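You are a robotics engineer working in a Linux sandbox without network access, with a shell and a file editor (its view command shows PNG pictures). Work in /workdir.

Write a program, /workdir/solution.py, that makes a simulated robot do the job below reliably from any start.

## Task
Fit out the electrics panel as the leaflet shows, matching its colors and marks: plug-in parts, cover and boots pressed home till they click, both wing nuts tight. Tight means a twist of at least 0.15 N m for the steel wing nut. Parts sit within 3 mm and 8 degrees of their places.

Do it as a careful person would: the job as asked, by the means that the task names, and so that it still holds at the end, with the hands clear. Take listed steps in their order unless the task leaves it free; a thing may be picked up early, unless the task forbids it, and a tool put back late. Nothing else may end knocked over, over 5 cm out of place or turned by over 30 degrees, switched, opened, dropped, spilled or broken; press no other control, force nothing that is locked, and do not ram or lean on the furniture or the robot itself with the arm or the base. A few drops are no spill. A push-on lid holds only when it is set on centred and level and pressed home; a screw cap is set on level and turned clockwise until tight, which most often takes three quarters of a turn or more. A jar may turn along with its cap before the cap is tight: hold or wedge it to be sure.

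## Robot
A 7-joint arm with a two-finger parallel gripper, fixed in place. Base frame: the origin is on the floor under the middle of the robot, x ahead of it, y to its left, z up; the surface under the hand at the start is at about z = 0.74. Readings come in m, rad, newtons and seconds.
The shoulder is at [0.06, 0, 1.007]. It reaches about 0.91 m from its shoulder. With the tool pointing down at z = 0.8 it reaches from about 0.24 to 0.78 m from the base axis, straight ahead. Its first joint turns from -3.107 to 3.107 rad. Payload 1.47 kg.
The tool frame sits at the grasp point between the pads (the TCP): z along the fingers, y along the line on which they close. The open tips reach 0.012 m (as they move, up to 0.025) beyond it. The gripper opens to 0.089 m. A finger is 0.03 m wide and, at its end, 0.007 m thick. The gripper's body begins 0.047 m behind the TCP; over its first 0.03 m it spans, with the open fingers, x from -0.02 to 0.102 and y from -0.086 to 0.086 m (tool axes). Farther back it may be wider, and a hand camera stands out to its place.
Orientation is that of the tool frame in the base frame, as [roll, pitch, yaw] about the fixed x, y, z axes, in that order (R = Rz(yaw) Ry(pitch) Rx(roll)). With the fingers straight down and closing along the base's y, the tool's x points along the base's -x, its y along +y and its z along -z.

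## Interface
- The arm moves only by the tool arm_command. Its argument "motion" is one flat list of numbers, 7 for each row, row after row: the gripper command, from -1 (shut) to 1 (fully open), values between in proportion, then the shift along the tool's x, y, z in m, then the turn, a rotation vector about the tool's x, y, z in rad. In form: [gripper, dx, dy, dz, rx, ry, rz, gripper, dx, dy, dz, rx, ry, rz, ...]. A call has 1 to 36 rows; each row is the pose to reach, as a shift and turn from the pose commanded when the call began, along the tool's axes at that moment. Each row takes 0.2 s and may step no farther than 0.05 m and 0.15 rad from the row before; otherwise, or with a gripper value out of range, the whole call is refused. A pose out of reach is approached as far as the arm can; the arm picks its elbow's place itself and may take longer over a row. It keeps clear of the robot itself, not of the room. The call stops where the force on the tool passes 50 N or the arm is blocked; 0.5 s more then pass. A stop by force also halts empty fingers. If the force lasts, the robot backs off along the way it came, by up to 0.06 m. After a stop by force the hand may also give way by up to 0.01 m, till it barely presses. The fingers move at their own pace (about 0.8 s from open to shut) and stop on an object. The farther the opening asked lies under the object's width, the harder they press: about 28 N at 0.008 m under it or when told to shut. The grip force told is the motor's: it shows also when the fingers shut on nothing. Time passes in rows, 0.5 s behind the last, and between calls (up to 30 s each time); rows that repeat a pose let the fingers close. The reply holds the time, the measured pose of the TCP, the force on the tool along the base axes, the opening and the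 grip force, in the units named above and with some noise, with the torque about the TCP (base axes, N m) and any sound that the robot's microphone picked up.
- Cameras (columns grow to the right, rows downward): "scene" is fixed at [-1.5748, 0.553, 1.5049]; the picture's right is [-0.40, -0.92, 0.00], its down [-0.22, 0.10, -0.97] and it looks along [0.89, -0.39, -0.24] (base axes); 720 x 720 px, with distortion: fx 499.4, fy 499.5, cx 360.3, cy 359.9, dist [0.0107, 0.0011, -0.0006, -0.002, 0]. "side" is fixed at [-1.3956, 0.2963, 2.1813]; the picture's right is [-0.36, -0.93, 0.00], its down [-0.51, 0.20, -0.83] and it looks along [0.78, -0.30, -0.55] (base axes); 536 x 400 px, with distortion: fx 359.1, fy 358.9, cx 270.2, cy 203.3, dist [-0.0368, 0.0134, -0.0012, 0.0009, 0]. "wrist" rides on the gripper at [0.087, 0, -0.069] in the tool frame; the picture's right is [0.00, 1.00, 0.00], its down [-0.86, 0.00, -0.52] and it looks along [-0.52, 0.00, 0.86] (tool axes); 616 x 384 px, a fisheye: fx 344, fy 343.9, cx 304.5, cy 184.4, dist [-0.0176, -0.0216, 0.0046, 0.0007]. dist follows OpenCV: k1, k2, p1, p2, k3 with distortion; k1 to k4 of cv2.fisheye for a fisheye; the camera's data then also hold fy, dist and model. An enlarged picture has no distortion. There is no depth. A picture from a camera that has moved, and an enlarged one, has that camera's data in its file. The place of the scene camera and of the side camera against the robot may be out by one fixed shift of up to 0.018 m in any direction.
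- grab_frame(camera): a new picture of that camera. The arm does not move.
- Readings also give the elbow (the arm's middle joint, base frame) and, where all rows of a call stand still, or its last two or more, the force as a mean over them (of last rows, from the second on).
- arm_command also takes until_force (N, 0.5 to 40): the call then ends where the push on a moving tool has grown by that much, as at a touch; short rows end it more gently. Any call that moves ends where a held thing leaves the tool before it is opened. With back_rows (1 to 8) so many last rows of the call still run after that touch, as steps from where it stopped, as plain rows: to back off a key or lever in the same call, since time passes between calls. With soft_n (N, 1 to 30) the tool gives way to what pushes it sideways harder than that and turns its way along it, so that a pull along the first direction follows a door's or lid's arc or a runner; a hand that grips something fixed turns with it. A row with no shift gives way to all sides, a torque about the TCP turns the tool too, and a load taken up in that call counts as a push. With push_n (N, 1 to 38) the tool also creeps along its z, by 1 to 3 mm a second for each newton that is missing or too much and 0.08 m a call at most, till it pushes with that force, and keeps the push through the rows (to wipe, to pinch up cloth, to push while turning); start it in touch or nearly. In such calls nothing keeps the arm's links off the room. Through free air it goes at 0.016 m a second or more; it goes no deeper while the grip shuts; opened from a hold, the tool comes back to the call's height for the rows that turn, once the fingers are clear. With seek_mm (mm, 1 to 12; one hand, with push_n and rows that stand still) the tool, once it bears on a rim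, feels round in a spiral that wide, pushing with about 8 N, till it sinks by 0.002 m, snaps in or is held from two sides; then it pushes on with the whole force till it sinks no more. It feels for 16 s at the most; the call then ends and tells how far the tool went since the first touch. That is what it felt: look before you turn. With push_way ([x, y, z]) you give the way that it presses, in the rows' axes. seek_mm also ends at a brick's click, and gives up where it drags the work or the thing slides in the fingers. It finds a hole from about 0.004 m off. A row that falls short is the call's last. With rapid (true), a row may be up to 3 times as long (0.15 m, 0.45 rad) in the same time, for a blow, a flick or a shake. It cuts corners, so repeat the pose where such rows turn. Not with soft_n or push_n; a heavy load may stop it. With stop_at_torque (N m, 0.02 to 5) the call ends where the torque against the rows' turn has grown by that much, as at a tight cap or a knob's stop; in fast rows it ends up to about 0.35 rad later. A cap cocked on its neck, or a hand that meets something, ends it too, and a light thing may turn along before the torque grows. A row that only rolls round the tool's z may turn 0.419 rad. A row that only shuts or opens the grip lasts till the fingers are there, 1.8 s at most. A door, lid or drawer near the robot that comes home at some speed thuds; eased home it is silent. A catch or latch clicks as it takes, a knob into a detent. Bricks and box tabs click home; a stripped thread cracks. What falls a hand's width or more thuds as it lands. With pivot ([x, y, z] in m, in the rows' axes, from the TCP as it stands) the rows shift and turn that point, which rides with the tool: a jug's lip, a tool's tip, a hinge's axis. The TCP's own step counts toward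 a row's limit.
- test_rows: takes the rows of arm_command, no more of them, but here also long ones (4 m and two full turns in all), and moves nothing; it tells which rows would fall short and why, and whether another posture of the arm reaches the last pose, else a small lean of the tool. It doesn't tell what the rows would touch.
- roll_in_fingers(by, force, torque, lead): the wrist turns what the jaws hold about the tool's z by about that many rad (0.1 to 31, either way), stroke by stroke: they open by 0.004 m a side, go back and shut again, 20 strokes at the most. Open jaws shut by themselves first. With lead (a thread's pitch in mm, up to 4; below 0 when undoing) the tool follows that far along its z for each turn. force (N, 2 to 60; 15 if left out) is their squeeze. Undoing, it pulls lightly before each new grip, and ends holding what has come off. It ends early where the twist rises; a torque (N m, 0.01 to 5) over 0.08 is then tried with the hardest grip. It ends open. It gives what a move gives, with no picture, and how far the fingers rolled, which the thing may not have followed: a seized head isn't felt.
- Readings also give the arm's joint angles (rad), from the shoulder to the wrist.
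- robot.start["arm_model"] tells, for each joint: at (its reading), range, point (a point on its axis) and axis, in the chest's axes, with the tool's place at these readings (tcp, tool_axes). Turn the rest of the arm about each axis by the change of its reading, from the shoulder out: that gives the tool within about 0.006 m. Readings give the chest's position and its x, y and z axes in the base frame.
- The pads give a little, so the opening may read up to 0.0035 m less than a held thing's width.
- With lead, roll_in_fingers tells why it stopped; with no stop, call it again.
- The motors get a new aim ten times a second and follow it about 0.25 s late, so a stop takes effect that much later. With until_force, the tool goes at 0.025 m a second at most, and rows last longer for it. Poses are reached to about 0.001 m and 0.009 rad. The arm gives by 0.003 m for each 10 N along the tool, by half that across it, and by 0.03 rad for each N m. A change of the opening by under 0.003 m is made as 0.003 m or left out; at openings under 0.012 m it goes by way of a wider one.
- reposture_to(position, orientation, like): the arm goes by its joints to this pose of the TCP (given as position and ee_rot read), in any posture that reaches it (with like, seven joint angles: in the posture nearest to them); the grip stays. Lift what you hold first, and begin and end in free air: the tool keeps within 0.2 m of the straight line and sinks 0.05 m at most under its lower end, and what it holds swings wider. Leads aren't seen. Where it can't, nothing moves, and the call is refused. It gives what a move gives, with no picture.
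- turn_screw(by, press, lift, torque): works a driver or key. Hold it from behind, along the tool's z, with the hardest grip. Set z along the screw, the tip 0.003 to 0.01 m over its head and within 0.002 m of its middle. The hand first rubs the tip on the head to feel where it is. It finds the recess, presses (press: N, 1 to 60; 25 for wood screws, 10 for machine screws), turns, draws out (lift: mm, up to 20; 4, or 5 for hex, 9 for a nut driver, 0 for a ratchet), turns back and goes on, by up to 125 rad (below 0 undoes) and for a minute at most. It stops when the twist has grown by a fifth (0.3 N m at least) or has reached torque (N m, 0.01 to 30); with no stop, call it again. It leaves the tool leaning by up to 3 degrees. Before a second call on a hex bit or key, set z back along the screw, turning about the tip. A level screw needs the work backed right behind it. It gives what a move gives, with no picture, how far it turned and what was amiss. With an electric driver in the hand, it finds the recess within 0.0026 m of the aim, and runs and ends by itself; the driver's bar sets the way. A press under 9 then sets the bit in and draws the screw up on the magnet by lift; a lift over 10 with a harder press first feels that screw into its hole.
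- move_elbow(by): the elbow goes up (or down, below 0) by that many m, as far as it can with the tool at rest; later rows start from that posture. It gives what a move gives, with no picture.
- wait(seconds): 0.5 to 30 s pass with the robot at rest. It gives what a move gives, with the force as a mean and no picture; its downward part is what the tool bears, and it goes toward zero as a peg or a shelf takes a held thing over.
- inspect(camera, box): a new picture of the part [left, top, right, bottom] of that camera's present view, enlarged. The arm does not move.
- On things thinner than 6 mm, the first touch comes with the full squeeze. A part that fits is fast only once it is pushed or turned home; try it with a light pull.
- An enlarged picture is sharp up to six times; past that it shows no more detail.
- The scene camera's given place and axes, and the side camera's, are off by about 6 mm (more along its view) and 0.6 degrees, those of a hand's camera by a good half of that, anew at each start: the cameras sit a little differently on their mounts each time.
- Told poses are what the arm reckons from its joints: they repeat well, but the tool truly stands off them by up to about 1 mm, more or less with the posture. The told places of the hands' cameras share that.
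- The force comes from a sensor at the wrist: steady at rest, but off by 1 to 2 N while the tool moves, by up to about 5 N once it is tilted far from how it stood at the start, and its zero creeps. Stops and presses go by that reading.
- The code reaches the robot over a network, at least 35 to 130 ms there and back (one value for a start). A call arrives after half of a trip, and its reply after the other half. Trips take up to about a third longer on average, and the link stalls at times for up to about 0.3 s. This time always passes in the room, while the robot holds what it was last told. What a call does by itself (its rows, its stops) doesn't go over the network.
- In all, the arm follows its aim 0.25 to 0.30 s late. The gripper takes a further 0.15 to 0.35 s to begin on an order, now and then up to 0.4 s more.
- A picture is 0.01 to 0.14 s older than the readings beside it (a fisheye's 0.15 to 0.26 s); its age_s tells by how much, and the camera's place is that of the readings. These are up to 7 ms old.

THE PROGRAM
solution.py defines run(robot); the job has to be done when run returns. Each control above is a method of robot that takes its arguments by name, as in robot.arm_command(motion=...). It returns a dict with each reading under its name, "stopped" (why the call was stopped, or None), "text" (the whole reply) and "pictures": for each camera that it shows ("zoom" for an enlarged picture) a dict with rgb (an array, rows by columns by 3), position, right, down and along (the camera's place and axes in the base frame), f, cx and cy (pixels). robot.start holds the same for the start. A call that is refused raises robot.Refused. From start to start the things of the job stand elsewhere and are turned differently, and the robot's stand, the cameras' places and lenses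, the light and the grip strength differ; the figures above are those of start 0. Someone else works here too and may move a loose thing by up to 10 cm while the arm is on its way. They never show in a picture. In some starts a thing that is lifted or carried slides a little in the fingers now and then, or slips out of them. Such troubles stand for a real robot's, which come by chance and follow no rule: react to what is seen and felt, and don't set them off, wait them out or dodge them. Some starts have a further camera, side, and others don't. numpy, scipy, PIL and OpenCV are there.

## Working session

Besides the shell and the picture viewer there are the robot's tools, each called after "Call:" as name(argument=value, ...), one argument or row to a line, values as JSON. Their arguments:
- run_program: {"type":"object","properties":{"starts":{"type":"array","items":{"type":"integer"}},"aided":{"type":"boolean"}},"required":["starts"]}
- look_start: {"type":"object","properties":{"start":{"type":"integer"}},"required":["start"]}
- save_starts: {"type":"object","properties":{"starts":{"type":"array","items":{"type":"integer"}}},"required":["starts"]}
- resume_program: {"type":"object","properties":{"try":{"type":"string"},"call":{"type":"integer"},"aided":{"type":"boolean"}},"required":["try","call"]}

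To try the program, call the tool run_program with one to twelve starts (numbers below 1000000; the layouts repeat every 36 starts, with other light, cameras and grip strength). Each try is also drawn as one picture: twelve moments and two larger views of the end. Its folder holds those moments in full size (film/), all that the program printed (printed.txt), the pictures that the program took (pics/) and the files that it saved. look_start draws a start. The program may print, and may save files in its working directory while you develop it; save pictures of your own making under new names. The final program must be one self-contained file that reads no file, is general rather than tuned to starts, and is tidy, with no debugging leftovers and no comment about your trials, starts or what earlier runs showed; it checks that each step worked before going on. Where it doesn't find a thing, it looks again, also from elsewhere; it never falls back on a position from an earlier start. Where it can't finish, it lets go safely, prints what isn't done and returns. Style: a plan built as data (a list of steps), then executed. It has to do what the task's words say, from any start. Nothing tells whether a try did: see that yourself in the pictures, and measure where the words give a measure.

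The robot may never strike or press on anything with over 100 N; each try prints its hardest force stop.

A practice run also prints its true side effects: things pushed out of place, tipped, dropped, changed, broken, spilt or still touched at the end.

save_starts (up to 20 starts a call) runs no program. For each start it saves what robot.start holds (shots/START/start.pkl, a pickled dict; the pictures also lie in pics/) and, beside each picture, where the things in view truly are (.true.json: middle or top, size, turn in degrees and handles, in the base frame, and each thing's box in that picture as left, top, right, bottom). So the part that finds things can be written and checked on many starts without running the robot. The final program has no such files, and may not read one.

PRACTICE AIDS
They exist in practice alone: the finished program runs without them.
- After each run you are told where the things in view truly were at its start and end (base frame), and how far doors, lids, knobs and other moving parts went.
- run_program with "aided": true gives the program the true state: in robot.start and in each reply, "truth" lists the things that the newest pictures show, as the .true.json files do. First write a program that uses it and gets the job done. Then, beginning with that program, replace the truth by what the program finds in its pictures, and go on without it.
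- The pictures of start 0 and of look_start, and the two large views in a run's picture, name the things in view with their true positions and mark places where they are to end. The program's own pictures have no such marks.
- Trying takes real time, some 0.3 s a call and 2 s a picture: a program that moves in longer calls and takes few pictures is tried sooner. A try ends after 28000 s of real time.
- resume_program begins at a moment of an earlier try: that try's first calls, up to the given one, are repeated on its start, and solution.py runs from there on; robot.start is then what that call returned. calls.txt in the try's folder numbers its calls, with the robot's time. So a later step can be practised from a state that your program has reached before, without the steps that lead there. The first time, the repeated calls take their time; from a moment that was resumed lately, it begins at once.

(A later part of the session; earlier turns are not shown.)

```bash
cd /workdir; cat src/30_vision.py src/35_search.py
```

```text
# ---------------------------------------------------------------- pictures

# Colours as shares of the table's, the spread of their hue and of their lightness, and how far shade deepens
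# and glare bleaches them.
PAINTS = {
    'slate': ((0.42, 0.48, 0.62), 0.035, 0.4, None), 'black': ((0.28, 0.29, 0.34), 0.035, 0.5, None),
    'white': ((1.15, 1.21, 1.38), 0.016, 0.3, None), 'metal': ((1.0, 1.06, 1.25), 0.018, 0.6, None),
    'clear': ((0.78, 0.81, 0.87), 0.011, 0.3, None), 'table': ((1.0, 1.0, 1.0), 0.008, 0.4, None),
    'rust': ((0.87, 0.37, 0.27), 0.035, 0.4, None), 'wood': ((0.82, 0.65, 0.47), 0.016, 0.5, None),
    'blue': ((0.33, 0.58, 1.17), 0.035, 0.6, (-0.2, 0.25)), 'red': ((1.05, 0.32, 0.34), 0.03, 0.6, (-0.2, 0.45)),
    'orange': ((1.14, 0.62, 0.19), 0.035, 0.5, (0, 0.2)), 'yellow': ((1.2, 1.1, 0.42), 0.022, 0.5, (-0.3, 0.25)),
    'beige': ((1.11, 0.96, 0.73), 0.012, 0.35, (-0.05, 0.2)), 'green': ((0.37, 0.92, 0.56), 0.04, 0.6, (-0.45, 0.3)),
}


def tone(rgb):
    total = rgb.sum(-1, keepdims=True) + 0.06
    return np.concatenate([(rgb[..., ::2] + 0.02) / total, np.log(total)], -1)


def table_tint(rgb):
    """The colour of the table, taken as the commonest of the warm, light ones in a picture."""
    pixels = rgb[::4, ::4].reshape(-1, 3).astype(np.float32)
    warmth = pixels[:, 1] - pixels[:, 2] + 0.2 * pixels.sum(1)
    return np.median(pixels[warmth >= np.percentile(warmth, 70)], axis=0)


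def camera_pose(picture):
    T = shift(np.asarray(picture['position']) * 1000)
    T[:3, :3] = Rotation.from_matrix(np.column_stack([picture[axis] for axis in ('right', 'down', 'along')])).as_matrix()
    return T


class View:
    """An undistorted picture with the pose of the camera that took it."""

    def __init__(self, picture, mount=np.eye(4), cover=(), tint=None):
        self.rgb = np.asarray(picture['rgb'], np.uint8)
        self.tint = tint if tint is not None else table_tint(self.rgb)
        self.told = camera_pose(picture)
        self.focal, self.centre = picture['f'], np.array([picture['cx'], picture['cy']])
        self.cover = list(cover)
        self.layers = {}
        self.lines = np.full((*self.rgb.shape[:2], 2), 100, np.uint8)
        self.remount(mount)

    def remount(self, mount):
        self.pose = self.told @ mount
        self.eye = self.pose[:3, 3]

    def project(self, points):
        local = (points - self.eye) @ self.pose[:3, :3]
        return local[..., :2] / np.maximum(local[..., 2:], 1.0) * self.focal + self.centre

    def rays(self, pixels):
        flat = (np.asarray(pixels, float) - self.centre) / self.focal
        return np.concatenate([flat, np.ones_like(flat[..., :1])], -1) @ self.pose[:3, :3].T

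    def ground(self, pixels, height):
        rays = self.rays(pixels)
        return self.eye + rays * ((height - self.eye[2]) / np.minimum(rays[..., 2:], -1e-3))

    def scale(self, point):
        """Pixels to the millimetre at a point."""
        return self.focal / max((point - self.eye) @ self.pose[:3, 2], 1.0)

    def holds(self, pixels, border=2):
        size = np.array(self.rgb.shape[1::-1])
        return ((pixels > border) & (pixels < size - 1 - border)).all(-1)

    def slopes(self, pixels, blur):
        """Colour gradients at some pixels; the root evens them out between dark and bright things."""
        blur = 2 ** (round(2 * np.log2(np.clip(blur, 1, 12))) / 2)
        stride = round(blur / 1.25)
        if blur not in self.layers:
            soft = cv2.GaussianBlur(16 * np.sqrt(self.rgb + np.float32(8)), (0, 0), blur)
            self.layers[blur] = [np.rint(cv2.Sobel(soft, cv2.CV_32F, *d)[::stride, ::stride] * 16 * blur).astype(np.int16)
                                 for d in ((1, 0), (0, 1))]
        return [sample(layer, pixels / stride) / np.float32(128) for layer in self.layers[blur]]

    def likeness(self, paint):
        """How near each pixel comes to a paint, from 0 to 250."""
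        if paint not in self.layers:
            colour, hue, light, gloss = PAINTS[paint]
            pure = tone(np.array(colour))
            glare = (tone(np.array(PAINTS['white'][0])) - pure) * (1, 1, 0)
            root = np.linalg.cholesky(np.linalg.inv(np.diag([hue, hue, light]) ** 2 + np.outer(glare, glare) * 0.2 ** 2)).T / 2
            off, glare = cv2.transform(self.tones(), np.column_stack([root, -root @ pure])), np.float32(root @ glare)
            if gloss:
                off -= np.clip(off @ glare / (glare @ glare), *gloss)[..., None] * glare
            self.layers[paint] = np.rint(250 / (1 + cv2.transform(off * off, np.ones((1, 3)))) ** 2).astype(np.uint8)
        return self.layers[paint]

    def tones(self):
        if 'tone' not in self.layers:
            self.layers['tone'] = tone(cv2.GaussianBlur(self.rgb / np.float32(self.tint), (0, 0), 1.0)).astype(np.float16)
        return self.layers['tone'].astype(np.float32)

    def contrast(self, pixels, normals, blur):
        """Strength of the edges that cross the normals at these pixels."""
        dx, dy = self.slopes(pixels, blur)
        nx, ny = normals[..., :1].astype(np.float32), normals[..., 1:].astype(np.float32)
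        across, along = (np.sqrt(np.einsum('...i,...i', v, v)) for v in (dx * nx + dy * ny, dy * nx - dx * ny))
        return np.maximum(across - 1.5 * along, 0)

    def busyness(self, scale):
        """How near each pixel is to edges that no known thing accounts for, from 0 to 250."""
        if 'busy' not in self.layers:
            pixels = np.dstack(np.meshgrid(*(np.arange(0, size, 2) for size in self.rgb.shape[1::-1])))
            strength = sum((slope ** 2).sum(-1) for slope in self.slopes(pixels, 0.5 * scale))
            fresh = strength / (strength + 30) * (self.lines[::2, ::2] == 100).all(-1)
            near = np.clip(cv2.GaussianBlur(np.float32(fresh), (0, 0), 1.5 * scale) / 0.3, 0, 1)
            self.layers['busy'] = cv2.resize(np.uint8(250 * near ** 2), self.rgb.shape[1::-1])
        return self.layers['busy']

    def discount(self, shape, T, others=()):
        """Notes where a known thing's edges run, so that they don't speak for another."""
        points, pixels, normals, _ = self.edges(shape, T, others)
        for point, pixel, (x, y) in zip(points, pixels, normals):
            scale = self.scale(point)
            ends = np.rint(pixel + np.outer((1, -1), (y, -x)) * scale * shape.step / 2).astype(int).tolist()
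            cv2.line(self.lines, *ends, (200 * x * x, 100 + 200 * x * y), int(min(2 * scale, 4 + scale)) + 1)

    def novelty(self, pixels, normals):
        x, y = normals.T
        alike = np.einsum('...i,...i', sample(self.lines, pixels) / 100 - 1, np.column_stack([x * x - y * y, 2 * x * y]))
        return 1 - 0.75 * np.clip(alike, 0, 1) ** 4

    def edges(self, shape, T, others=()):
        points, along, outer = shape.outline(T, self.eye, [*self.cover, *others])
        pixels = self.project(points)
        tangent = unit(self.project(points + 0.1 * along) - pixels)
        keep = self.holds(pixels, 4)
        return points[keep], pixels[keep], (tangent[:, ::-1] * (1, -1))[keep], outer[keep]


def sample(image, pixels):
    flat = np.asarray(pixels, np.float32).reshape(-1, 2)
    count = len(flat)
    flat = np.resize(flat, (count // 1024 + 1, 1024, 2))
    values = cv2.remap(image, flat, None, cv2.INTER_LINEAR, borderMode=cv2.BORDER_REPLICATE)
    return values.reshape(-1, *image.shape[2:])[:count].reshape(pixels.shape[:-1] + image.shape[2:])


def match_edges(view, shape, T, reach, others=()):
    """Pairs the model's edges with the picture's: points, lever rows (mm to mm), offsets and weights."""
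    points, pixels, normals, outer = view.edges(shape, T, others)
    if not len(points):
        return np.zeros((0, 3)), np.zeros((0, 3)), np.zeros(0), np.zeros(0)
    scale = view.scale(points.mean(0))
    width = max(reach * scale, 2.0)
    steps = np.linspace(-width, width, 21)
    line = pixels[:, None] + normals[:, None] * steps[:, None]
    strength = view.contrast(line, normals[:, None], width / 6)
    peak = (strength[:, 1:-1] >= strength[:, :-2]) & (strength[:, 1:-1] > strength[:, 2:])
    merit = peak * np.sqrt(strength[:, 1:-1]) * np.exp(-1.2 * (steps[1:-1] / width) ** 2)
    rows, best = np.arange(len(points)), merit.argmax(1) + 1
    before, at, after = (strength[rows, best + k] for k in (-1, 0, 1))
    offset = steps[best] + 0.5 * (after - before) / np.maximum(2 * at - before - after, 1e-6) * width / 10
    weight = (merit.max(1) > 0) * at ** 2 / (at ** 2 + 25) * np.where(outer, 1.0, 0.6)
    local = (points - view.eye) @ view.pose[:3, :3]
    rows = np.column_stack([normals, -(normals * local[:, :2]).sum(1) / local[:, 2]])
    rows = rows * view.focal / local[:, 2:] / scale @ view.pose[:3, :3].T
    return points, rows, np.clip(offset, -width, width) / scale, weight


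def robust_step(rows, offsets, weights, reach, prior, drift):
    """Least squares that drops outliers; the prior pulls the unknowns toward -drift."""
    step = np.zeros(rows.shape[1])
    for limit in (1.2, 0.8, 0.6, 0.5):
        trust = weights * np.maximum(1 - ((offsets - rows @ step) / (limit * reach)) ** 2, 0) ** 2
        trust /= (0.3 + 0.5 * reach) ** 2
        step = np.linalg.solve(rows.T @ (rows * trust[:, None]) + prior,
                               rows.T @ (trust * offsets) - prior @ drift)
    return step


def fit(shape, T, views, slack, reaches=(3, 2, 1, 0.6, 0.4), others=(), axes=np.eye(3)):
    """Moves a pose until its edges lie on those in the views.

    The slack tells how far it may shift (mm) along and turn (degrees) about the given axes.
    """
    prior = np.diag(1 / (np.array(slack) * [1, 1, 1, DEG, DEG, DEG]) ** 2)
    drift = np.zeros(6)
    for reach in reaches:
        middle = carry(T, shape.middle)
        points, rows, offsets, weights = joined([match_edges(v, shape, T, reach, others) for v in views])
        rows = np.hstack([rows @ axes, cross(points - middle, rows) @ axes])
        step = robust_step(rows, offsets, weights, reach, prior, drift)
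        drift += step
        T = shift(middle + axes @ step[:3]) @ spin(axes @ step[3:]) @ shift(-middle) @ T
    return T


def fit_mount(sightings, mount, T, reaches):
    """Finds how the camera sits on its mount together with the pose of the panel.

    A sighting is a view, a shape, its pose (None for the panel's) and, if known, where the view itself shows it.
    """
    prior = np.diag(1 / np.array([50, 50, 50, 0.002, 0.002, 1, 8, 8, 8, 0.02, 0.02, 0.02]) ** 2)
    for reach in reaches:
        blocks = []
        for view, shape, held, shown in sightings:
            view.remount(mount)
            pose = T if held is None else held
            near = pose if shown is None else view.pose @ shown
            points, rows, offsets, weights = match_edges(view, shape, near, reach if shown is None else 1.0)
            offsets = offsets + (rows * (points - carry(pose @ inverse(near), points))).sum(1)
            axes = view.pose[:3, :3]
            panel = np.hstack([rows, cross(points - T[:3, 3], rows)]) * (held is None)
            camera = -np.hstack([rows @ axes, cross(points - view.eye, rows) @ axes])
            blocks.append((np.hstack([panel, camera]), offsets, weights))
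        drift = np.r_[0, 0, 0, cross(Z, T[:3, 2])[:2], 0, mount[:3, 3], rotvec(mount)]
        step = robust_step(*joined(blocks), reach, prior, drift)
        T = shift(T[:3, 3] + step[:3]) @ spin(step[3:6]) @ shift(-T[:3, 3]) @ T
        mount = mount @ shift(step[6:9]) @ spin(step[9:])
    for view, *_ in sightings:
        view.remount(mount)
    return mount, T


def agreement(kind, T, view, blur, others=(), offsets=np.zeros((1, 2)), most=400):
    """How well a view shows a thing's edges and its paints at each pixel offset, and how much of it is in view."""
    points, pixels, normals, outer = (a[::1 + len(a) // most] for a in view.edges(kind.shape, T, others))
    spots, weights, paints = kind.shape.faces(T, view.eye, [*view.cover, *others])
    spots = view.project(spots)
    weights = weights * view.holds(spots)
    if len(points) < 5 or not weights.any():
        return np.zeros((2, len(offsets))), 0.0
    pixels = pixels + offsets[:, None]
    strength = view.contrast(pixels, normals, blur * view.scale(points.mean(0))) ** 2
    support = strength / (strength + kind.edge ** 2) * view.novelty(pixels, normals)
    shares = np.where(outer, 1.0, 0.4)[:, None] * (normals @ np.linalg.eigh(normals.T @ normals)[1]) ** 2
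    edges = np.sqrt((support @ shares.sum(1) / shares.sum()) * (support @ shares / (shares.sum(0) + 1e-9)).min(1))
    colours = sum(sample(view.likeness(paint), spots[paints == paint] + offsets[:, None]) @ weights[paints == paint]
                  for paint in set(paints))
    return np.array([edges, colours / 250 / weights.sum()]), weights.sum()


def rating(kind, T, views, others=(), play=0.8):
    """How well the views agree with a thing at this pose, from 0 to 1; each view may be off by some play."""
    total, weight = np.zeros(2), 1e-6
    for view in views:
        steps = np.linspace(-play, play, 5) * view.scale(T[:3, 3])
        shares, seen = agreement(kind, T, view, 0.3, others, np.array(list(itertools.product(steps, steps))), 200)
        total, weight = total + seen * shares[:, shares[0].argmax()], weight + seen
    return total[0] / weight * np.sqrt(total[1] / weight)


def exposure(shape, T, views, others):
    """Falls from 1 toward 0 where other things would hide most of a thing from all views."""
    shares = [shape.faces(T, view.eye, others)[1].sum() / shape.faces(T, view.eye)[1].sum() for view in views]
    return min(1.0, 1.6 * max(shares, default=0.0))


def ranked(rated):
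    return sorted(rated, key=lambda item: -item[0])


def sweep(kind, view, ground, reach, others=()):
    """The likeliest rough poses of a thing on a patch of ground, with their odds: a few usual ones and one of each odd sort."""
    grain = kind.shape.radius / 11
    steps = np.arange(-(reach // grain), reach // grain + 1) * grain
    moves = np.array([(x, y, 0) for x in steps for y in steps]) @ ground[:3, :3].T
    middle = carry(ground, kind.rests[0][2, 3] * Z)
    offsets = view.project(middle + moves) - view.project(middle)
    found = collections.defaultdict(list)
    for index, rest in enumerate(kind.rests):
        turns = kind.turns if abs(rest[2, 2]) > 0.99 else 1
        for yaw in np.arange(0, 360 / turns, 12 if turns < 12 else 360):
            T = ground @ spin(yaw * DEG * Z) @ rest
            edges, colours = agreement(kind, T, view, 0.7 * grain, others, offsets, most=70)[0]
            merit = edges * np.sqrt(colours)
            found[index if index >= kind.usual else 0].append((merit.max(), shift(moves[merit.argmax()]) @ T))
    return [(0.8 if odd else 1.0, T) for odd, poses in found.items() for _, T in ranked(poses)[:1 if odd else 3]]


def align(kind, T, view, reach, others=()):
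    """Shifts a pose on the level to where a view agrees with it best."""
    middle, steps = carry(T, kind.shape.middle), np.linspace(-reach, reach, 25)
    moves = np.array([(x, y, 0) for x in steps for y in steps])
    edges, colours = agreement(kind, T, view, reach / 16, others, view.project(middle + moves) - view.project(middle), 200)[0]
    return shift(moves[np.argmax(edges * np.sqrt(colours))]) @ T


def settle(kind, T, views, others=(), loose=1.0):
    """Fits a rough pose of a lying thing to the views."""
    grain = kind.shape.radius / 11
    reaches = np.geomspace(2 * grain, max(0.5, 1.2 / max(view.scale(T[:3, 3]) for view in views)), 5)
    tilt = loose if len(kind.rests) > 1 else 0.1
    return fit(kind.shape, T, views, (10, 10, 0.3 * loose, tilt, tilt, 15), reaches, others)


def blobs(kind, view, height, count, others=()):
    """Places where a view has most of a kind's chief paint outside other things, with how much."""
    scale = view.scale(view.ground(np.array(view.rgb.shape[1::-1]) / 2, height))
    size = 0.7 * scale * np.sqrt(np.ptp(carry(kind.rests[0], kind.shape.hull)[:, :2], axis=0).prod())
    paint = view.likeness(kind.paint).copy()
    if kind.shape.radius < 20:
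        paint = cv2.multiply(paint, view.busyness(scale), scale=1 / 250)
    for shape, T in others:
        corners = np.clip(view.project(carry(T, shape.hull)), -9000, 9000)
        cv2.fillConvexPoly(paint, cv2.convexHull(corners.astype(np.int32)), 0)
    shrink = min(1.0, 12 / size)
    paint, bare = (cv2.resize(image / np.float32(250), None, fx=shrink, fy=shrink, interpolation=cv2.INTER_AREA)
                   for image in (paint, view.likeness('table')))
    size *= shrink
    merit = cv2.GaussianBlur(paint, (0, 0), 0.35 * size) - 0.7 * cv2.GaussianBlur(paint, (0, 0), size)
    rows, columns = np.nonzero((merit == ndimage.maximum_filter(merit, int(1.5 * size))) & (merit > 0.04))
    best = np.argsort(-merit[rows, columns])[:count]
    rows, columns = rows[best], columns[best]
    points = view.ground((np.column_stack([columns, rows]) + 0.5) / shrink - 0.5, height)
    return list(zip(merit[rows, columns], points, cv2.GaussianBlur(bare, (0, 0), 1.3 * size)[rows, columns]))


def find_leaflet(panel, views):
    """The leaflet's pose: where its foot parts white paper from bare table, behind the panel."""
    grid = np.array(list(itertools.product(range(260, 380, 6), range(-180, 181, 8))))
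    along = np.linspace(-205, 205, 11)
    paper = [(-93, y, 6) for y in along] + [(-96 + h / 2, y, h) for y in (-205, 205) for h in range(15, 90, 15)]
    table = [(-102, y, 0) for y in along] + [(x, y, 0) for y in (-220, 220) for x in range(-96, -66, 6)]
    best = (0.0, None)
    for yaw in np.arange(-15, 16, 2) * DEG:
        total = seen = 0
        for view, (paint, spots) in itertools.product(views, (('metal', paper), ('table', table))):
            pixels = view.project(carry(panel, carry(spin(yaw * Z), spots) + np.c_[grid, 0 * grid[:, 0]][:, None]))
            inside = view.holds(pixels)
            total, seen = total + (sample(view.likeness(paint), pixels) * inside).sum(1, float), seen + inside.sum(1)
        merit = total / (seen + 5)
        if merit.max() > best[0]:
            best = merit.max(), panel @ shift(*grid[merit.argmax()], 0) @ spin(yaw * Z)
    return best[1]
```

```bash
cd /workdir; cat src/40_arm.py
```

```text
# ---------------------------------------------------------------- the arm

LENS = shift(87, 0, -69) @ spin(-0.5428 * Y) @ spin(90 * DEG * Z)
TABLE, MAST = 740.0, np.array([-95.0, 160.0])


def hand_pose(point, face, lean=0.0):
    """The tool at a point with its camera on the side `face` and its fingers pointing that way by `lean`."""
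    return frame(level(face), -Z, point) @ spin(lean * Y)


class Chain:
    """The arm's kinematics."""

    def __init__(self, start):
        model = start['arm_model']
        axes, origin = np.array(start['chest axes']).T, np.array(start['chest position']) * 1000
        self.zero = np.array(model['at'])
        self.bounds = np.array(model['range']) + np.outer([0.12] * 6 + [0.27], (1, -1))
        self.points = np.array(model['point']) * 1000 @ axes.T + origin
        self.axes = unit(model['axis']) @ axes.T
        self.tool = shift(axes @ np.array(model['tcp']) * 1000 + origin)
        self.tool[:3, :3] = Rotation.from_matrix(axes @ np.array(model['tool_axes']).T).as_matrix()

    def forward(self, q):
        T, points, axes = np.eye(4), [], []
        for point, axis, angle in zip(self.points, self.axes, q - self.zero):
            points.append(carry(T, point))
            axes.append(T[:3, :3] @ axis)
            joint = spin(axis * angle)
            joint[:3, 3] = point - joint[:3, :3] @ point
            T = T @ joint
        return T @ self.tool, np.array(points), np.array(axes)

    def converge(self, goal, q, bounds, pull=0.0):
        """The posture within bounds that comes nearest to a pose, and whether it gets there."""
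        pull = np.diag([0, 0, 2e-4, 0, 1e-5, 0, 0]) * pull
        for _ in range(40):
            T, points, axes = self.forward(q)
            error = np.r_[(goal[:3, 3] - T[:3, 3]) / 300, cv2.Rodrigues(goal[:3, :3] @ T[:3, :3].T)[0].ravel()]
            J = np.hstack([cross(axes, T[:3, 3] - points) / 300, axes]).T
            for _ in range(2):
                step = np.linalg.solve(J.T @ J + pull + 1e-3 * np.eye(7), J.T @ error - pull @ q)
                J = J * ~np.where(step > 0, q >= bounds[:, 1], q <= bounds[:, 0])
            before, q = q, np.clip(q + step / max(1.0, np.abs(step).max() / 0.5), *bounds.T)
            if np.abs(q - before).max() < 0.005:
                break
        return q, np.linalg.norm(error) < 0.012 and self.free(points)

    def solve(self, goal, near=None):
        """Joint angles with the elbow up (or near given ones) and every joint well inside its range, or None."""
        wrist = carry(goal, (0, 0, -250)) - self.points[0]
        if np.linalg.norm(wrist) > 790:
            return None
        if near is None:
            near = np.array([heading(wrist), 0.2, 0, 1.4, 0, 1.2, 0])
            near = self.converge(goal, near, np.vstack([self.bounds[:6], (-9, 9)]), 1.0)[0]
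            near[6] = (near[6] + np.pi) % (2 * np.pi) - np.pi
        q, there = self.converge(goal, np.clip(near, *self.bounds.T), self.bounds)
        return q if there else None

    def reaches(self, *poses):
        """Whether the arm gets to all these poses with its elbow well up, and in much the same posture."""
        postures = list(itertools.takewhile(lambda q: q is not None and abs(q[2]) < 0.45, map(self.solve, poses)))
        return len(postures) == len(poses) and np.ptp(postures, axis=0).max() < 0.9

    @staticmethod
    def free(points):
        """Whether the elbow keeps clear of the camera mast on the robot's stand."""
        return np.linalg.norm(points[3, :2] - MAST) > 85

    def above(self, T, height, near):
        """A pose at a height over another, drawn toward the middle of the arm's reach if need be, and its posture."""
        outward = (T[:3, 3] - self.points[0]) * (1, 1, 0)
        inward = unit(outward) * np.sign(450 - np.linalg.norm(outward))
        rise = max(height - T[2, 3], 0)
        for share in (0, 0.3, 0.6, 1) if rise else (0,):
            pose = shift(rise * Z + share * min(rise, 150) * inward) @ T
            posture = self.solve(pose, near)
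            if posture is not None:
                return pose, posture
        return T, near

    def swing(self, first, last, depth=2):
        """Postures that lead from one to another without the tool sagging or swinging wide."""
        A, B, M = (self.forward(q)[0] for q in (first, last, (first + last) / 2))
        off = M[:3, 3] - (A[:3, 3] + B[:3, 3]) / 2
        if depth and (not -25 < off[2] < 50 or np.linalg.norm(off) > 120):
            middle = self.solve(shift(-off[2] * Z) @ M, (first + last) / 2)
            if middle is not None:
                return self.swing(first, middle, depth - 1) + self.swing(middle, last, depth - 1)
        return [last]


class Trouble(Exception):
    """A step didn't go as planned."""


class Arm:
    """Moves the tool to poses and takes pictures."""

    def __init__(self, robot):
        self.robot, self.chain = robot, Chain(robot.start)
        self.mount, self.sounds = np.eye(4), []
        self.lens = robot.start['pictures']['wrist']
        self.read(robot.start)
        self.aim, self.opening, self.seat = self.pose, self.gap, inverse(self.pose) @ camera_pose(self.lens)

    def read(self, reply):
        self.reply, self.still = reply, False
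        self.pose = shift(np.array(reply['position']) * 1000)
        self.pose[:3, :3] = Rotation.from_euler('xyz', reply['ee_rot']).as_matrix()
        self.gap, self.force = reply['finger_gap'] * 1000, np.array(reply['ft_force'])
        self.torque, self.joints = np.array(reply['torque']), np.array(reply['joint angles'])
        self.sounds += [line for line in reply['text'].splitlines() if line.startswith('heard')]

    def clicked(self):
        return any(word in sound for sound in self.sounds for word in ('snap', 'click'))

    def send(self, poses, **options):
        """Goes through poses; tells whether it came to the end of them."""
        grip = float(np.clip(self.opening / 44.4 - 1, -1, 1))
        for chunk in (poses[first:first + 36] for first in range(0, len(poses), 36)):
            rows = [inverse(self.aim) @ T for T in chunk]
            motion = [float(value) for T in rows for value in (grip, *T[:3, 3] / 1000, *rotvec(T))]
            self.read(self.robot.arm_command(motion=motion, **options))
            self.aim = self.pose if self.reply['stopped'] else chunk[-1]
            if self.reply['stopped']:
                return False
        return True

    def line(self, goal, step=20.0, turn=0.1, rest=0, **options):
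        return self.send(between(self.aim, goal, step, turn) + [goal] * rest, **options)

    def touch(self, goal, force, step=2.5):
        """Goes straight toward a pose until something resists; tells how far short of it the tool is."""
        way, lag = unit(goal[:3, 3] - self.aim[:3, 3]), self.aim[:3, 3] - self.pose[:3, 3]
        start, goal = (shift(lag - (lag @ way) * way) @ T for T in (self.aim, goal))
        arrived = self.send(between(start, goal, step, 0.1), until_force=force)
        short = (goal[:3, 3] - self.pose[:3, 3]) @ way
        self.aim = goal if arrived else shift(-short * way) @ goal
        return short

    def push(self, floor, limit):
        """Bears straight down till there is a click, the force is at its limit or the tool is at the floor."""
        self.rest()
        start, zero = self.aim, self.force
        while not self.clicked() and self.pose[2, 3] > floor and (self.force - zero)[2] < limit - 2:
            force = self.force - zero
            ease = np.clip(force[:2] / 7, -1, 1) * (force[2] > 4)
            if not self.line(shift(*ease, -np.clip((limit - force[2]) / 3.5, 1.2, 2.4)) @ self.aim, rest=1):
                break
        self.rest()
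        self.line(shift((self.pose[2, 3] - start[2, 3]) * Z) @ start)
        return self.clicked()

    def twist(self, angle, descent, step, torque):
        """Rolls the tool along a thread; tells whether it came to the end before the torque grew too much."""
        start, shares = self.aim, np.linspace(0, 1, 2 + int(abs(angle) / step))[1:]
        return self.send([start @ shift(k * descent * Z) @ spin(k * angle * Z) for k in shares], stop_at_torque=torque)

    def grip(self, opening):
        if opening != self.opening:
            self.opening = opening
            self.send([self.aim] * 2)

    def gripping(self):
        return self.gap > max(self.opening, 0) + 1.3

    def route(self, goal, obstacles, load):
        """The lowest free way to a pose: where to rise to, and the postures from there."""
        chain, hand = self.chain, joined([hand_boxes(round(self.gap)), *load])
        posture = chain.solve(goal)
        for room, height in itertools.product((12, 4), TABLE + np.array([0, 60, 90, 130, 180, 240, 320, 400])):
            if posture is None:
                break
            (start, first), (end, last) = chain.above(self.aim, height, self.joints), chain.above(goal, height, posture)
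            stops = chain.swing(first, last)
            way = (chain.forward(q) for a, b in zip([first] + stops, stops)
                   for q in np.linspace(a, b, 2 + int(abs(b - a).max() / 0.07)))
            slants = [T for A, B in ((self.aim, start), (goal, end)) if np.linalg.norm((A - B)[:2, 3]) > 1
                      for T in between(A, B, 12, 1)]
            if all(chain.free(points) and clearance(moved(hand, T), obstacles, horizon=13)[0] > room for T, points, _ in way) \
                    and all(clearance(moved(hand, T), obstacles)[0] > 2 for T in slants):
                return start, stops
        raise Trouble('there is no free way')

    def travel(self, goal, obstacles, load=()):
        distance, angle = apart(self.aim, goal)
        if distance > 8 or angle > 0.15:
            start, stops = self.route(goal, obstacles, load)
            if start[2, 3] > self.aim[2, 3] + 1:
                self.line(start, step=30)
                self.confirm(start)
            for posture in stops:
                self.reposture(posture, goal)
        if not np.allclose(self.aim, goal, atol=1e-3):
            self.line(goal, step=30)
            self.confirm(goal)

    def reposture(self, posture, goal, depth=2):
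        """Goes to a posture by the joints, in two legs where the arm won't do it in one."""
        T = self.chain.forward(posture)[0]
        T = goal if apart(T, goal)[0] < 5 else T
        try:
            self.read(self.robot.reposture_to(position=(T[:3, 3] / 1000).tolist(), like=posture.tolist(),
                                              orientation=Rotation.from_matrix(T[:3, :3]).as_euler('xyz').tolist()))
        except self.robot.Refused as refusal:
            if not depth:
                raise Trouble(f'the arm refused a move ({refusal})')
            for leg in ((self.joints + posture) / 2, posture):
                self.reposture(leg, goal, depth - 1)
        self.aim = T
        self.confirm(T)

    def confirm(self, goal):
        distance, angle = apart(self.pose, goal)
        if distance > 6 or angle > 0.06:
            self.aim = self.pose
            raise Trouble(f'the arm fell short ({self.reply["stopped"]})')

    def rest(self):
        if not self.still:
            self.read(self.robot.wait(seconds=0.5))
            self.still = True

    def camera(self):
        return self.pose @ self.seat @ self.mount

    def pixel(self, points):
        """Where points lie in the wrist camera's fisheye picture."""
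        local = carry(inverse(self.camera()), points)
        angle = np.arctan2(np.linalg.norm(local[..., :2], axis=-1), local[..., 2])
        bent = angle * np.polyval([*self.lens['dist'][::-1], 1], angle ** 2)
        return unit(local[..., :2]) * bent[..., None] * self.lens['f'] + (self.lens['cx'], self.lens['cy'])

    def picture(self, points, margin=0.0):
        """An enlarged picture that holds these points."""
        self.rest()
        points = np.atleast_2d(points)
        pixels = self.pixel(points)
        margin *= self.lens['f'] / np.linalg.norm(points.mean(0) - self.camera()[:3, 3])
        size = np.array(self.lens['rgb'].shape[1::-1])
        low = np.clip(pixels.min(0) - margin, 0, size - 20)
        high = np.clip(pixels.max(0) + margin, low + 20, size)
        return self.robot.inspect(camera='wrist', box=[float(v) for v in (*low, *high)])['pictures']['zoom']


def between(A, B, step, turn):
    """Poses from A to B, without A."""
    distance, angle = apart(A, B)
    count = max(1, int(np.ceil(max(distance / step, angle / turn))))
    way, twist = B[:3, 3] - A[:3, 3], rotvec(inverse(A) @ B)
    return [shift(way * k / count) @ A @ spin(twist * k / count) for k in range(1, count + 1)]
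```

```bash
cd /workdir; cat src/50_bench.py
```

```text
# ---------------------------------------------------------------- what is where

SURE, LIKELY, FAINT = 0.4, 0.33, 0.26


class Thing:
    def __init__(self, name, pose=None):
        self.name, self.kind, self.pose = name, KINDS[name], pose
        self.shape, self.fixed, self.handled = self.kind.shape, False, False
        self.last, self.haunts, self.enough = None, [], SURE

    def lose(self):
        if self.pose is not None:
            self.last, self.haunts, self.pose = self.pose, [self.middle()], None

    def middle(self):
        return carry(self.pose, self.shape.middle)


class Bench:
    """The things on the table, and the looking that keeps track of them."""

    def __init__(self, arm):
        self.arm, self.tint = arm, None
        self.panel = Thing('panel')
        self.panel.fixed = True
        self.things = [self.panel]

    def known(self, *without):
        return [thing for thing in self.things if thing.pose is not None and thing not in without]

    def named(self, name):
        return next(thing for thing in self.things if thing.name == name)

    def others(self, *without):
        return [(thing.shape, thing.pose) for thing in self.known(*without)]

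    def table(self):
        return TABLE if self.panel.pose is None else self.panel.pose[2, 3]

    def obstacles(self, *without):
        top = (np.array([[0, 0, self.table() - 100]]), np.eye(3)[None], np.array([[2000, 2000, 100]]))
        return joined([top, self.clutter(*without)]) if self.known(*without) else top

    def clutter(self, *without):
        """Boxes round the things, with some room to spare: sideways for fitted ones, all round for loose ones."""
        centres, axes, halves = joined([moved(thing.shape.cases, thing.pose, 0.0 if thing.fixed else 1.0)
                                        for thing in self.known(*without)])
        return centres, axes, halves + 1.0 * (np.abs(axes[:, 2]) < 0.7)

    def view(self, points, margin):
        arm = self.arm
        picture = arm.picture(points, margin)
        return View(picture, arm.mount, [(hand_shape(round(arm.gap)), arm.pose)], self.tint)

    def face(self, point, distance, side, tilt):
        """Brings the camera to look at a point from one side, or from as near to that as the arm can."""
        obstacles = self.obstacles()
        tries = [(turn, tip) for turn in (0, 25, -25, 50, -50, 90, -90, 150) for tip in (0, -15, 15, -30, 30, -45, -60, -80)]
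        for turn, tip in sorted(tries, key=lambda t: abs(t[0]) * (0.3 + np.sin(tilt)) + abs(t[1]) * 1.5):
            towards, slant = side + turn * DEG, tilt + tip * DEG
            T = hand_pose((0, 0, 0), towards, 20 * DEG - slant)
            T[:3, 3] = point + distance * (level(towards) * np.sin(slant) + Z * np.cos(slant)) - carry(T, LENS[:3, 3])
            if abs(slant) > 56 * DEG or clearance(moved(hand_boxes(89), T), obstacles, horizon=16)[0] < 15:
                continue
            if self.arm.chain.reaches(T):
                try:
                    return self.arm.travel(T, obstacles)
                except Trouble:
                    continue
        raise Trouble('the camera cannot get there')

    def find_panel(self):
        kind = self.panel.kind
        for angle in (20, 60, -25, 105, -70):
            point = 520 * level(angle * DEG) + TABLE * Z
            self.face(point, 560, angle * DEG, 0)
            view = self.view(point, 300)
            rough = [T for _, spot, _ in blobs(KINDS['ignition unit'], view, TABLE + DECK, 3)
                     for _, T in sweep(kind, view, shift(spot - DECK * Z), 110)[:2]]
            rated = ranked((rating(kind, T, [view]), T) for T in (settle(kind, T, [view]) for T in rough))
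            if rated and rated[0][0] > 0.45:
                T = rated[0][1]
                self.panel.pose = frame(level(heading(T[:3, 0])), Z, T[:3, 3])
                return
        raise Trouble('the panel is nowhere to be seen')

    def calibrate(self):
        """Measures the panel's place and the camera's seat from four sides."""
        arm, views, fingers = self.arm, [], []
        centre, ahead = carry(self.panel.pose, (0, 0, 15)), heading(self.panel.pose[:3, 0])
        for side, tilt in ((115, 38), (0, 0), (0, 35), (-115, 38)):
            self.face(centre, 380, ahead + side * DEG, tilt * DEG)
            views.append(self.view(centre, 140))
        self.face(carry(self.panel.pose, (60, -330, 0)), 300, ahead, 0)
        for gap in (24, 70):
            arm.grip(gap)
            view = self.view(carry(arm.pose, (0, 0, 5)), gap / 2 + 18)
            view.cover = []
            fingers.append((view, hand_shape(round(arm.gap, 1)), arm.pose, None))
        self.measure(views, fingers)

    def measure(self, views, fingers):
        kind, mount, T = self.panel.kind, self.arm.mount, self.panel.pose
        for _ in range(2):
            shown = [fit(PANEL, align(kind, T, view, 28), [view], (8, 8, 8, 2, 2, 2), (5, 4, 3, 2, 1.5, 1)) for view in views]
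            sightings = [(view, PANEL, None, inverse(view.pose) @ pose) for view, pose in zip(views, shown)]
            mount, T = fit_mount(sightings, mount, T, (40, 10, 3))
        mount, T = fit_mount([(view, PANEL, None, None) for view in views] + fingers, mount, T, (3, 2, 1.5, 1, 0.7, 0.5))
        if min(rating(kind, T, [view]) for view in views) < 0.55:
            raise Trouble('the panel could not be measured')
        self.arm.mount, self.panel.pose = mount, T

    def floor(self, thing, point):
        """The height of what a thing would lie on at a point."""
        if thing.shape.radius > 60 and not thing.handled:
            rest = self.named('rest').pose
            on_rest = rest is None or np.linalg.norm(carry(rest, (-30, 0, 0))[:2] - point[:2]) < 50
            return self.table() + RIB * (on_rest and thing.name in ('pad', 'bar'))
        bearers = [other for other in self.known(thing) if other.fixed or other.name in ('rest', 'rack', 'cradle')]
        centres, axes, halves = joined([moved(other.shape.cases, other.pose) for other in bearers])
        local = np.einsum('kij,ki->kj', axes, np.c_[point[:2] - centres[:, :2], np.zeros(len(centres))])
        tops = centres[:, 2] + (np.abs(axes[:, 2]) * halves).sum(1)
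        return tops[(np.abs(local) < halves).all(1)].max(initial=self.table())

    def landing(self, thing, eye, point):
        """Where the line of sight to a point first meets a thing lying on what is there."""
        rise = point[2] - self.floor(thing, np.zeros(3))
        for height in np.arange(105, 0, -3) if thing.handled else ():
            spot = point + (eye - point) * height / (eye - point)[2]
            if self.floor(thing, spot) + rise > spot[2]:
                return spot
        return point

    def grounded(self, thing):
        """A thing's pose, set level and exactly on what it lies on if its measured one is near to that."""
        middle, T = thing.middle(), thing.kind.levelled(thing.pose)
        square = apart(T, thing.pose)[1] < 9 * DEG
        T = T if square else thing.pose
        foot = T[:3, 3] if thing.kind.firm and T[2, 2] > 0.98 else min(carry(T, thing.shape.hull), key=lambda point: point[2])
        sunk = self.floor(thing, middle if square else foot) - foot[2]
        return shift(sunk * Z) @ T if -4 < sunk < (8 if thing.shape.radius > 60 and not thing.handled else 3) else T

    def grounds(self, thing, point):
        """What a thing near a point may lie on: each level that is there, and a ramp where it can lean on a low edge."""
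        ways = np.array([X, Y, -X, -Y]) @ self.panel.pose[:3, :3].T
        floors = np.array([self.floor(thing, point + 8 * way) for way in ways]).round(1)
        grounds = [shift(*point[:2], floor) for floor in set(floors)]
        if 3 < np.ptp(floors) < 8:
            uphill = unit((floors - floors.min()) @ ways)
            grounds.append(shift(*point[:2], floors.max() - 2) @ spin(24 * DEG * cross(uphill, Z)))
        return grounds

    def guess(self, thing, view, views, point, reach):
        """The likeliest pose in which a thing may lie near a point, with its rating."""
        kind, others = thing.kind, self.others(thing)
        views = [v for v in views if v is view or v.holds(v.project(point), -thing.shape.radius * v.scale(point) / 2)]
        poses = [(odds, settle(kind, T, views, others, 5.0 if len(views) > 1 else 0.5))
                 for ground in self.grounds(thing, point) for odds, T in sweep(kind, view, ground, reach, others)]
        return ranked((odds * self.credit(thing, T, views), T) for odds, T in poses)[0]

    def places(self, thing, views, count):
        """The places, so many on the panel and so many off it, where the views show most of a thing's paint."""
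        kind, places = thing.kind, []
        top = self.floor(thing, np.zeros(3)) + carry(kind.rests[0], kind.shape.hull)[:, 2].max() * 0.8
        masks = [(other.shape, other.pose) for other in self.known(thing, self.panel)
                 if not thing.handled or other.kind.paint == kind.paint or other.shape.radius < 20]
        masks += [] if thing.handled else [(SOCKET_ROW, self.panel.pose)]
        spots = [(merit * (1 - np.abs(view.project(point) / view.rgb.shape[0] - 0.5).max() ** 4 * 8), point, bare, view)
                 for view in views for merit, point, bare in blobs(kind, view, top, 20, masks)]
        for _, point, bare, view in ranked(spots):
            x, y, _ = carry(inverse(self.panel.pose), point)
            inside = abs(x) < 108 and abs(y - 3) < 162
            near = any(np.linalg.norm(point - other) < 0.8 * kind.shape.radius for other, _ in places)
            if (inside or bare > 0.2) and not near and sum(inside == where for _, where in places) < count:
                places.append((point, inside))
                yield self.landing(thing, view.eye, point), view

    def candidates(self, thing, views, count, wanted=1):
        """Rated poses of a thing at the likely places, till there are as many plain sightings as are wanted."""
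        found, plain = [], []
        for point, view in self.places(thing, views, count):
            merit, T = self.guess(thing, view, views, point, 0.75 * thing.shape.radius)
            found.append((merit, T))
            if merit > 0.56 and not self.clashes(thing, T) and all(apart(T, other)[0] > 30 for other in plain):
                plain.append(T)
            if len(plain) == wanted:
                break
        return found

    def take_stock(self, things, views):
        """Finds things in the views, giving each place to the sort that fits it best; tells which are in doubt."""
        sorts, sure = {thing.name: thing for thing in things}, []
        found = [(merit, T, name) for name, sort in sorts.items() for merit, T in
                 self.candidates(sort, views, 3 if sort.shape.radius > 30 else 8, sum(t.name == name for t in things))]
        for merit, T, name in ranked(found):
            thing = next((thing for thing in things if thing.name == name and thing.pose is None), None)
            if thing and merit > 0.18 and not self.clashes(thing, T):
                thing.pose = T
                sure += [thing] * int(merit > SURE)
        return [thing for thing in things if thing not in sure]

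    def clashes(self, thing, T):
        """Whether a thing at this pose would lie deep inside another."""
        core, depth = moved(thing.shape.cases, T), max(4.5, thing.shape.radius / 4)
        return any(clearance(core, moved(other.shape.cases, other.pose))[0] < -depth
                   or np.linalg.norm(other.middle() - carry(T, thing.shape.middle)) < 5 for other in self.known(thing))

    def credit(self, thing, T, views):
        """A pose's rating, lowered where it is mostly hidden or may be just a printed mark of the thing's colour."""
        kind, others = thing.kind, self.others(thing)
        marks = np.vstack([carry(other.pose, other.shape.spots[0][other.shape.spots[3] == kind.paint])
                           for other in self.known(thing) if other.fixed and other.kind.paint != kind.paint])
        body = carry(T, kind.shape.spots[0][kind.shape.spots[3] == kind.paint].mean(0))
        printed = (np.linalg.norm((marks - body)[:, :2], axis=1) < 5.5).any()
        return rating(kind, T, views, others) * exposure(kind.shape, T, views, others) * (0.6 if printed else 1.0)

    def overlook(self):
        """Pictures of the whole table from above."""
        views = []
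        for k, y in enumerate((-440, -220, 0, 220, 440)):
            for x in (-120, 130)[::1 if k % 2 else -1]:
                point = carry(self.panel.pose, (x, y, 0))
                self.face(point, 520, heading(point), 0)
                views.append(self.view(point, 165))
                views[-1].discount(PANEL, self.panel.pose)
        return views

    def survey(self, groups):
        """Finds all things, one group after the other, and looks closely at those in doubt."""
        views, doubtful = self.overlook(), []
        self.tint = np.median([view.tint for view in views], axis=0)
        for view in views:
            view.tint = self.tint
        self.things = [self.panel, Thing('leaflet', find_leaflet(self.panel.pose, views)), Thing('rest')]
        for names in groups:
            self.things += [Thing(name) for name in names]
            doubtful += self.take_stock(self.things[-len(names):], views)
            if 'bar' in names:
                self.infer_rest()
        for thing in doubtful:
            with contextlib.suppress(Trouble):
                self.locate(thing)

    def infer_rest(self):
        """The wooden rest is mostly hidden, but the pad and the bar on it tell where it is."""
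        pad, bar = self.named('pad').pose, self.named('bar').pose
        if pad is None or bar is None:
            raise Trouble('the pad and the bar are not to be seen')
        side = np.sign(pad[:3, 1] @ (pad - bar)[:3, 3])
        self.named('rest').pose = frame(level(heading(side * pad[:3, 1])), Z, np.r_[pad[:2, 3], self.table()])

    def refine(self, thing, T, views):
        """The rating and pose of the best fit near a pose, among those that look alike."""
        kind, others = thing.kind, self.others(thing)
        rough = fit(kind.shape, T, views, (6, 6, 6, 10, 10, 10), (6, 4, 3, 2, 1), others)
        starts = [(pose, (3, 3, 3, 8, 8, 8), 0.0) for pose in (T, *kind.lookalikes(rough))]
        starts += [(kind.levelled(pose), (3, 3, 3, 0.1, 0.1, 8), 0.05) for pose, _, _ in starts]
        poses = [(fit(kind.shape, T, views, slack, (3, 2, 1.4, 1, 0.6, 0.4), others), bonus) for T, slack, bonus in starts]
        return ranked((self.credit(thing, T, views) + bonus, T) for T, bonus in poses)[0]

    def examine(self, thing):
        """Looks at a thing closely from two sides, measures its pose and rates it."""
        middle, radius = thing.middle(), thing.shape.radius
        lying = abs(thing.pose[2, 2]) < 0.7
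        side, views = heading(thing.pose[:3, 2] if lying else middle), []
        turn = 100 * DEG * np.sign(np.sin(heading(middle) - side) + 1e-9)
        for towards in (side, side + turn):
            self.face(middle, 190 + 1.5 * radius, towards, 32 * DEG)
            views.append(self.view(middle, radius + 10))
            views[-1].discount(PANEL, self.panel.pose)
        merit, thing.pose = self.refine(thing, thing.pose, views)
        if merit < 0.6:
            other = self.refine(thing, self.guess(thing, views[0], views, middle, 0.7 * radius)[1], views)
            merit, thing.pose = other if other[0] > merit + 0.06 else (merit, thing.pose)
        thing.pose = self.grounded(thing)
        return merit

    def search(self, thing, point):
        """Candidates for a thing round a point."""
        views = []
        for turn in (-70, 70):
            self.face(point, 450, heading(point) + turn * DEG, 14 * DEG)
            views.append(self.view(point, 135 + thing.shape.radius))
            views[-1].discount(PANEL, self.panel.pose)
        return [self.guess(thing, views[0], views, point, thing.shape.radius)] + self.candidates(thing, views, 6, 2)

    def leads(self, thing):
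        """Poses worth a close look: where a thing was, near there, and then anywhere on the table."""
        if thing.last is not None:
            yield thing.last
        for point in thing.haunts + [None]:
            found = self.candidates(thing, self.overlook(), 10, 3) if point is None \
                else self.search(thing, np.r_[point[:2], self.floor(thing, point)])
            yield from [T for merit, T in ranked(found) if merit > 0.18 and not self.clashes(thing, T)][:3]

    def locate(self, thing):
        """Makes sure of where a thing lies, settling for a faint likeness only when there is no better one."""
        thing.lose()
        seen = []
        for T in self.leads(thing):
            if any(apart(T, other)[0] < 3 and apart(T, other)[1] < 0.3 for _, other in seen):
                continue
            thing.pose = T
            merit = self.examine(thing)
            seen.append((merit, thing.pose))
            if merit > (thing.enough if T is thing.last else SURE):
                return
            thing.pose = None
        if not seen or ranked(seen)[0][0] < FAINT:
            raise Trouble(f'the {thing.name} is nowhere to be seen')
        merit, thing.pose = ranked(seen)[0]
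        thing.enough = 0.85 * merit
```

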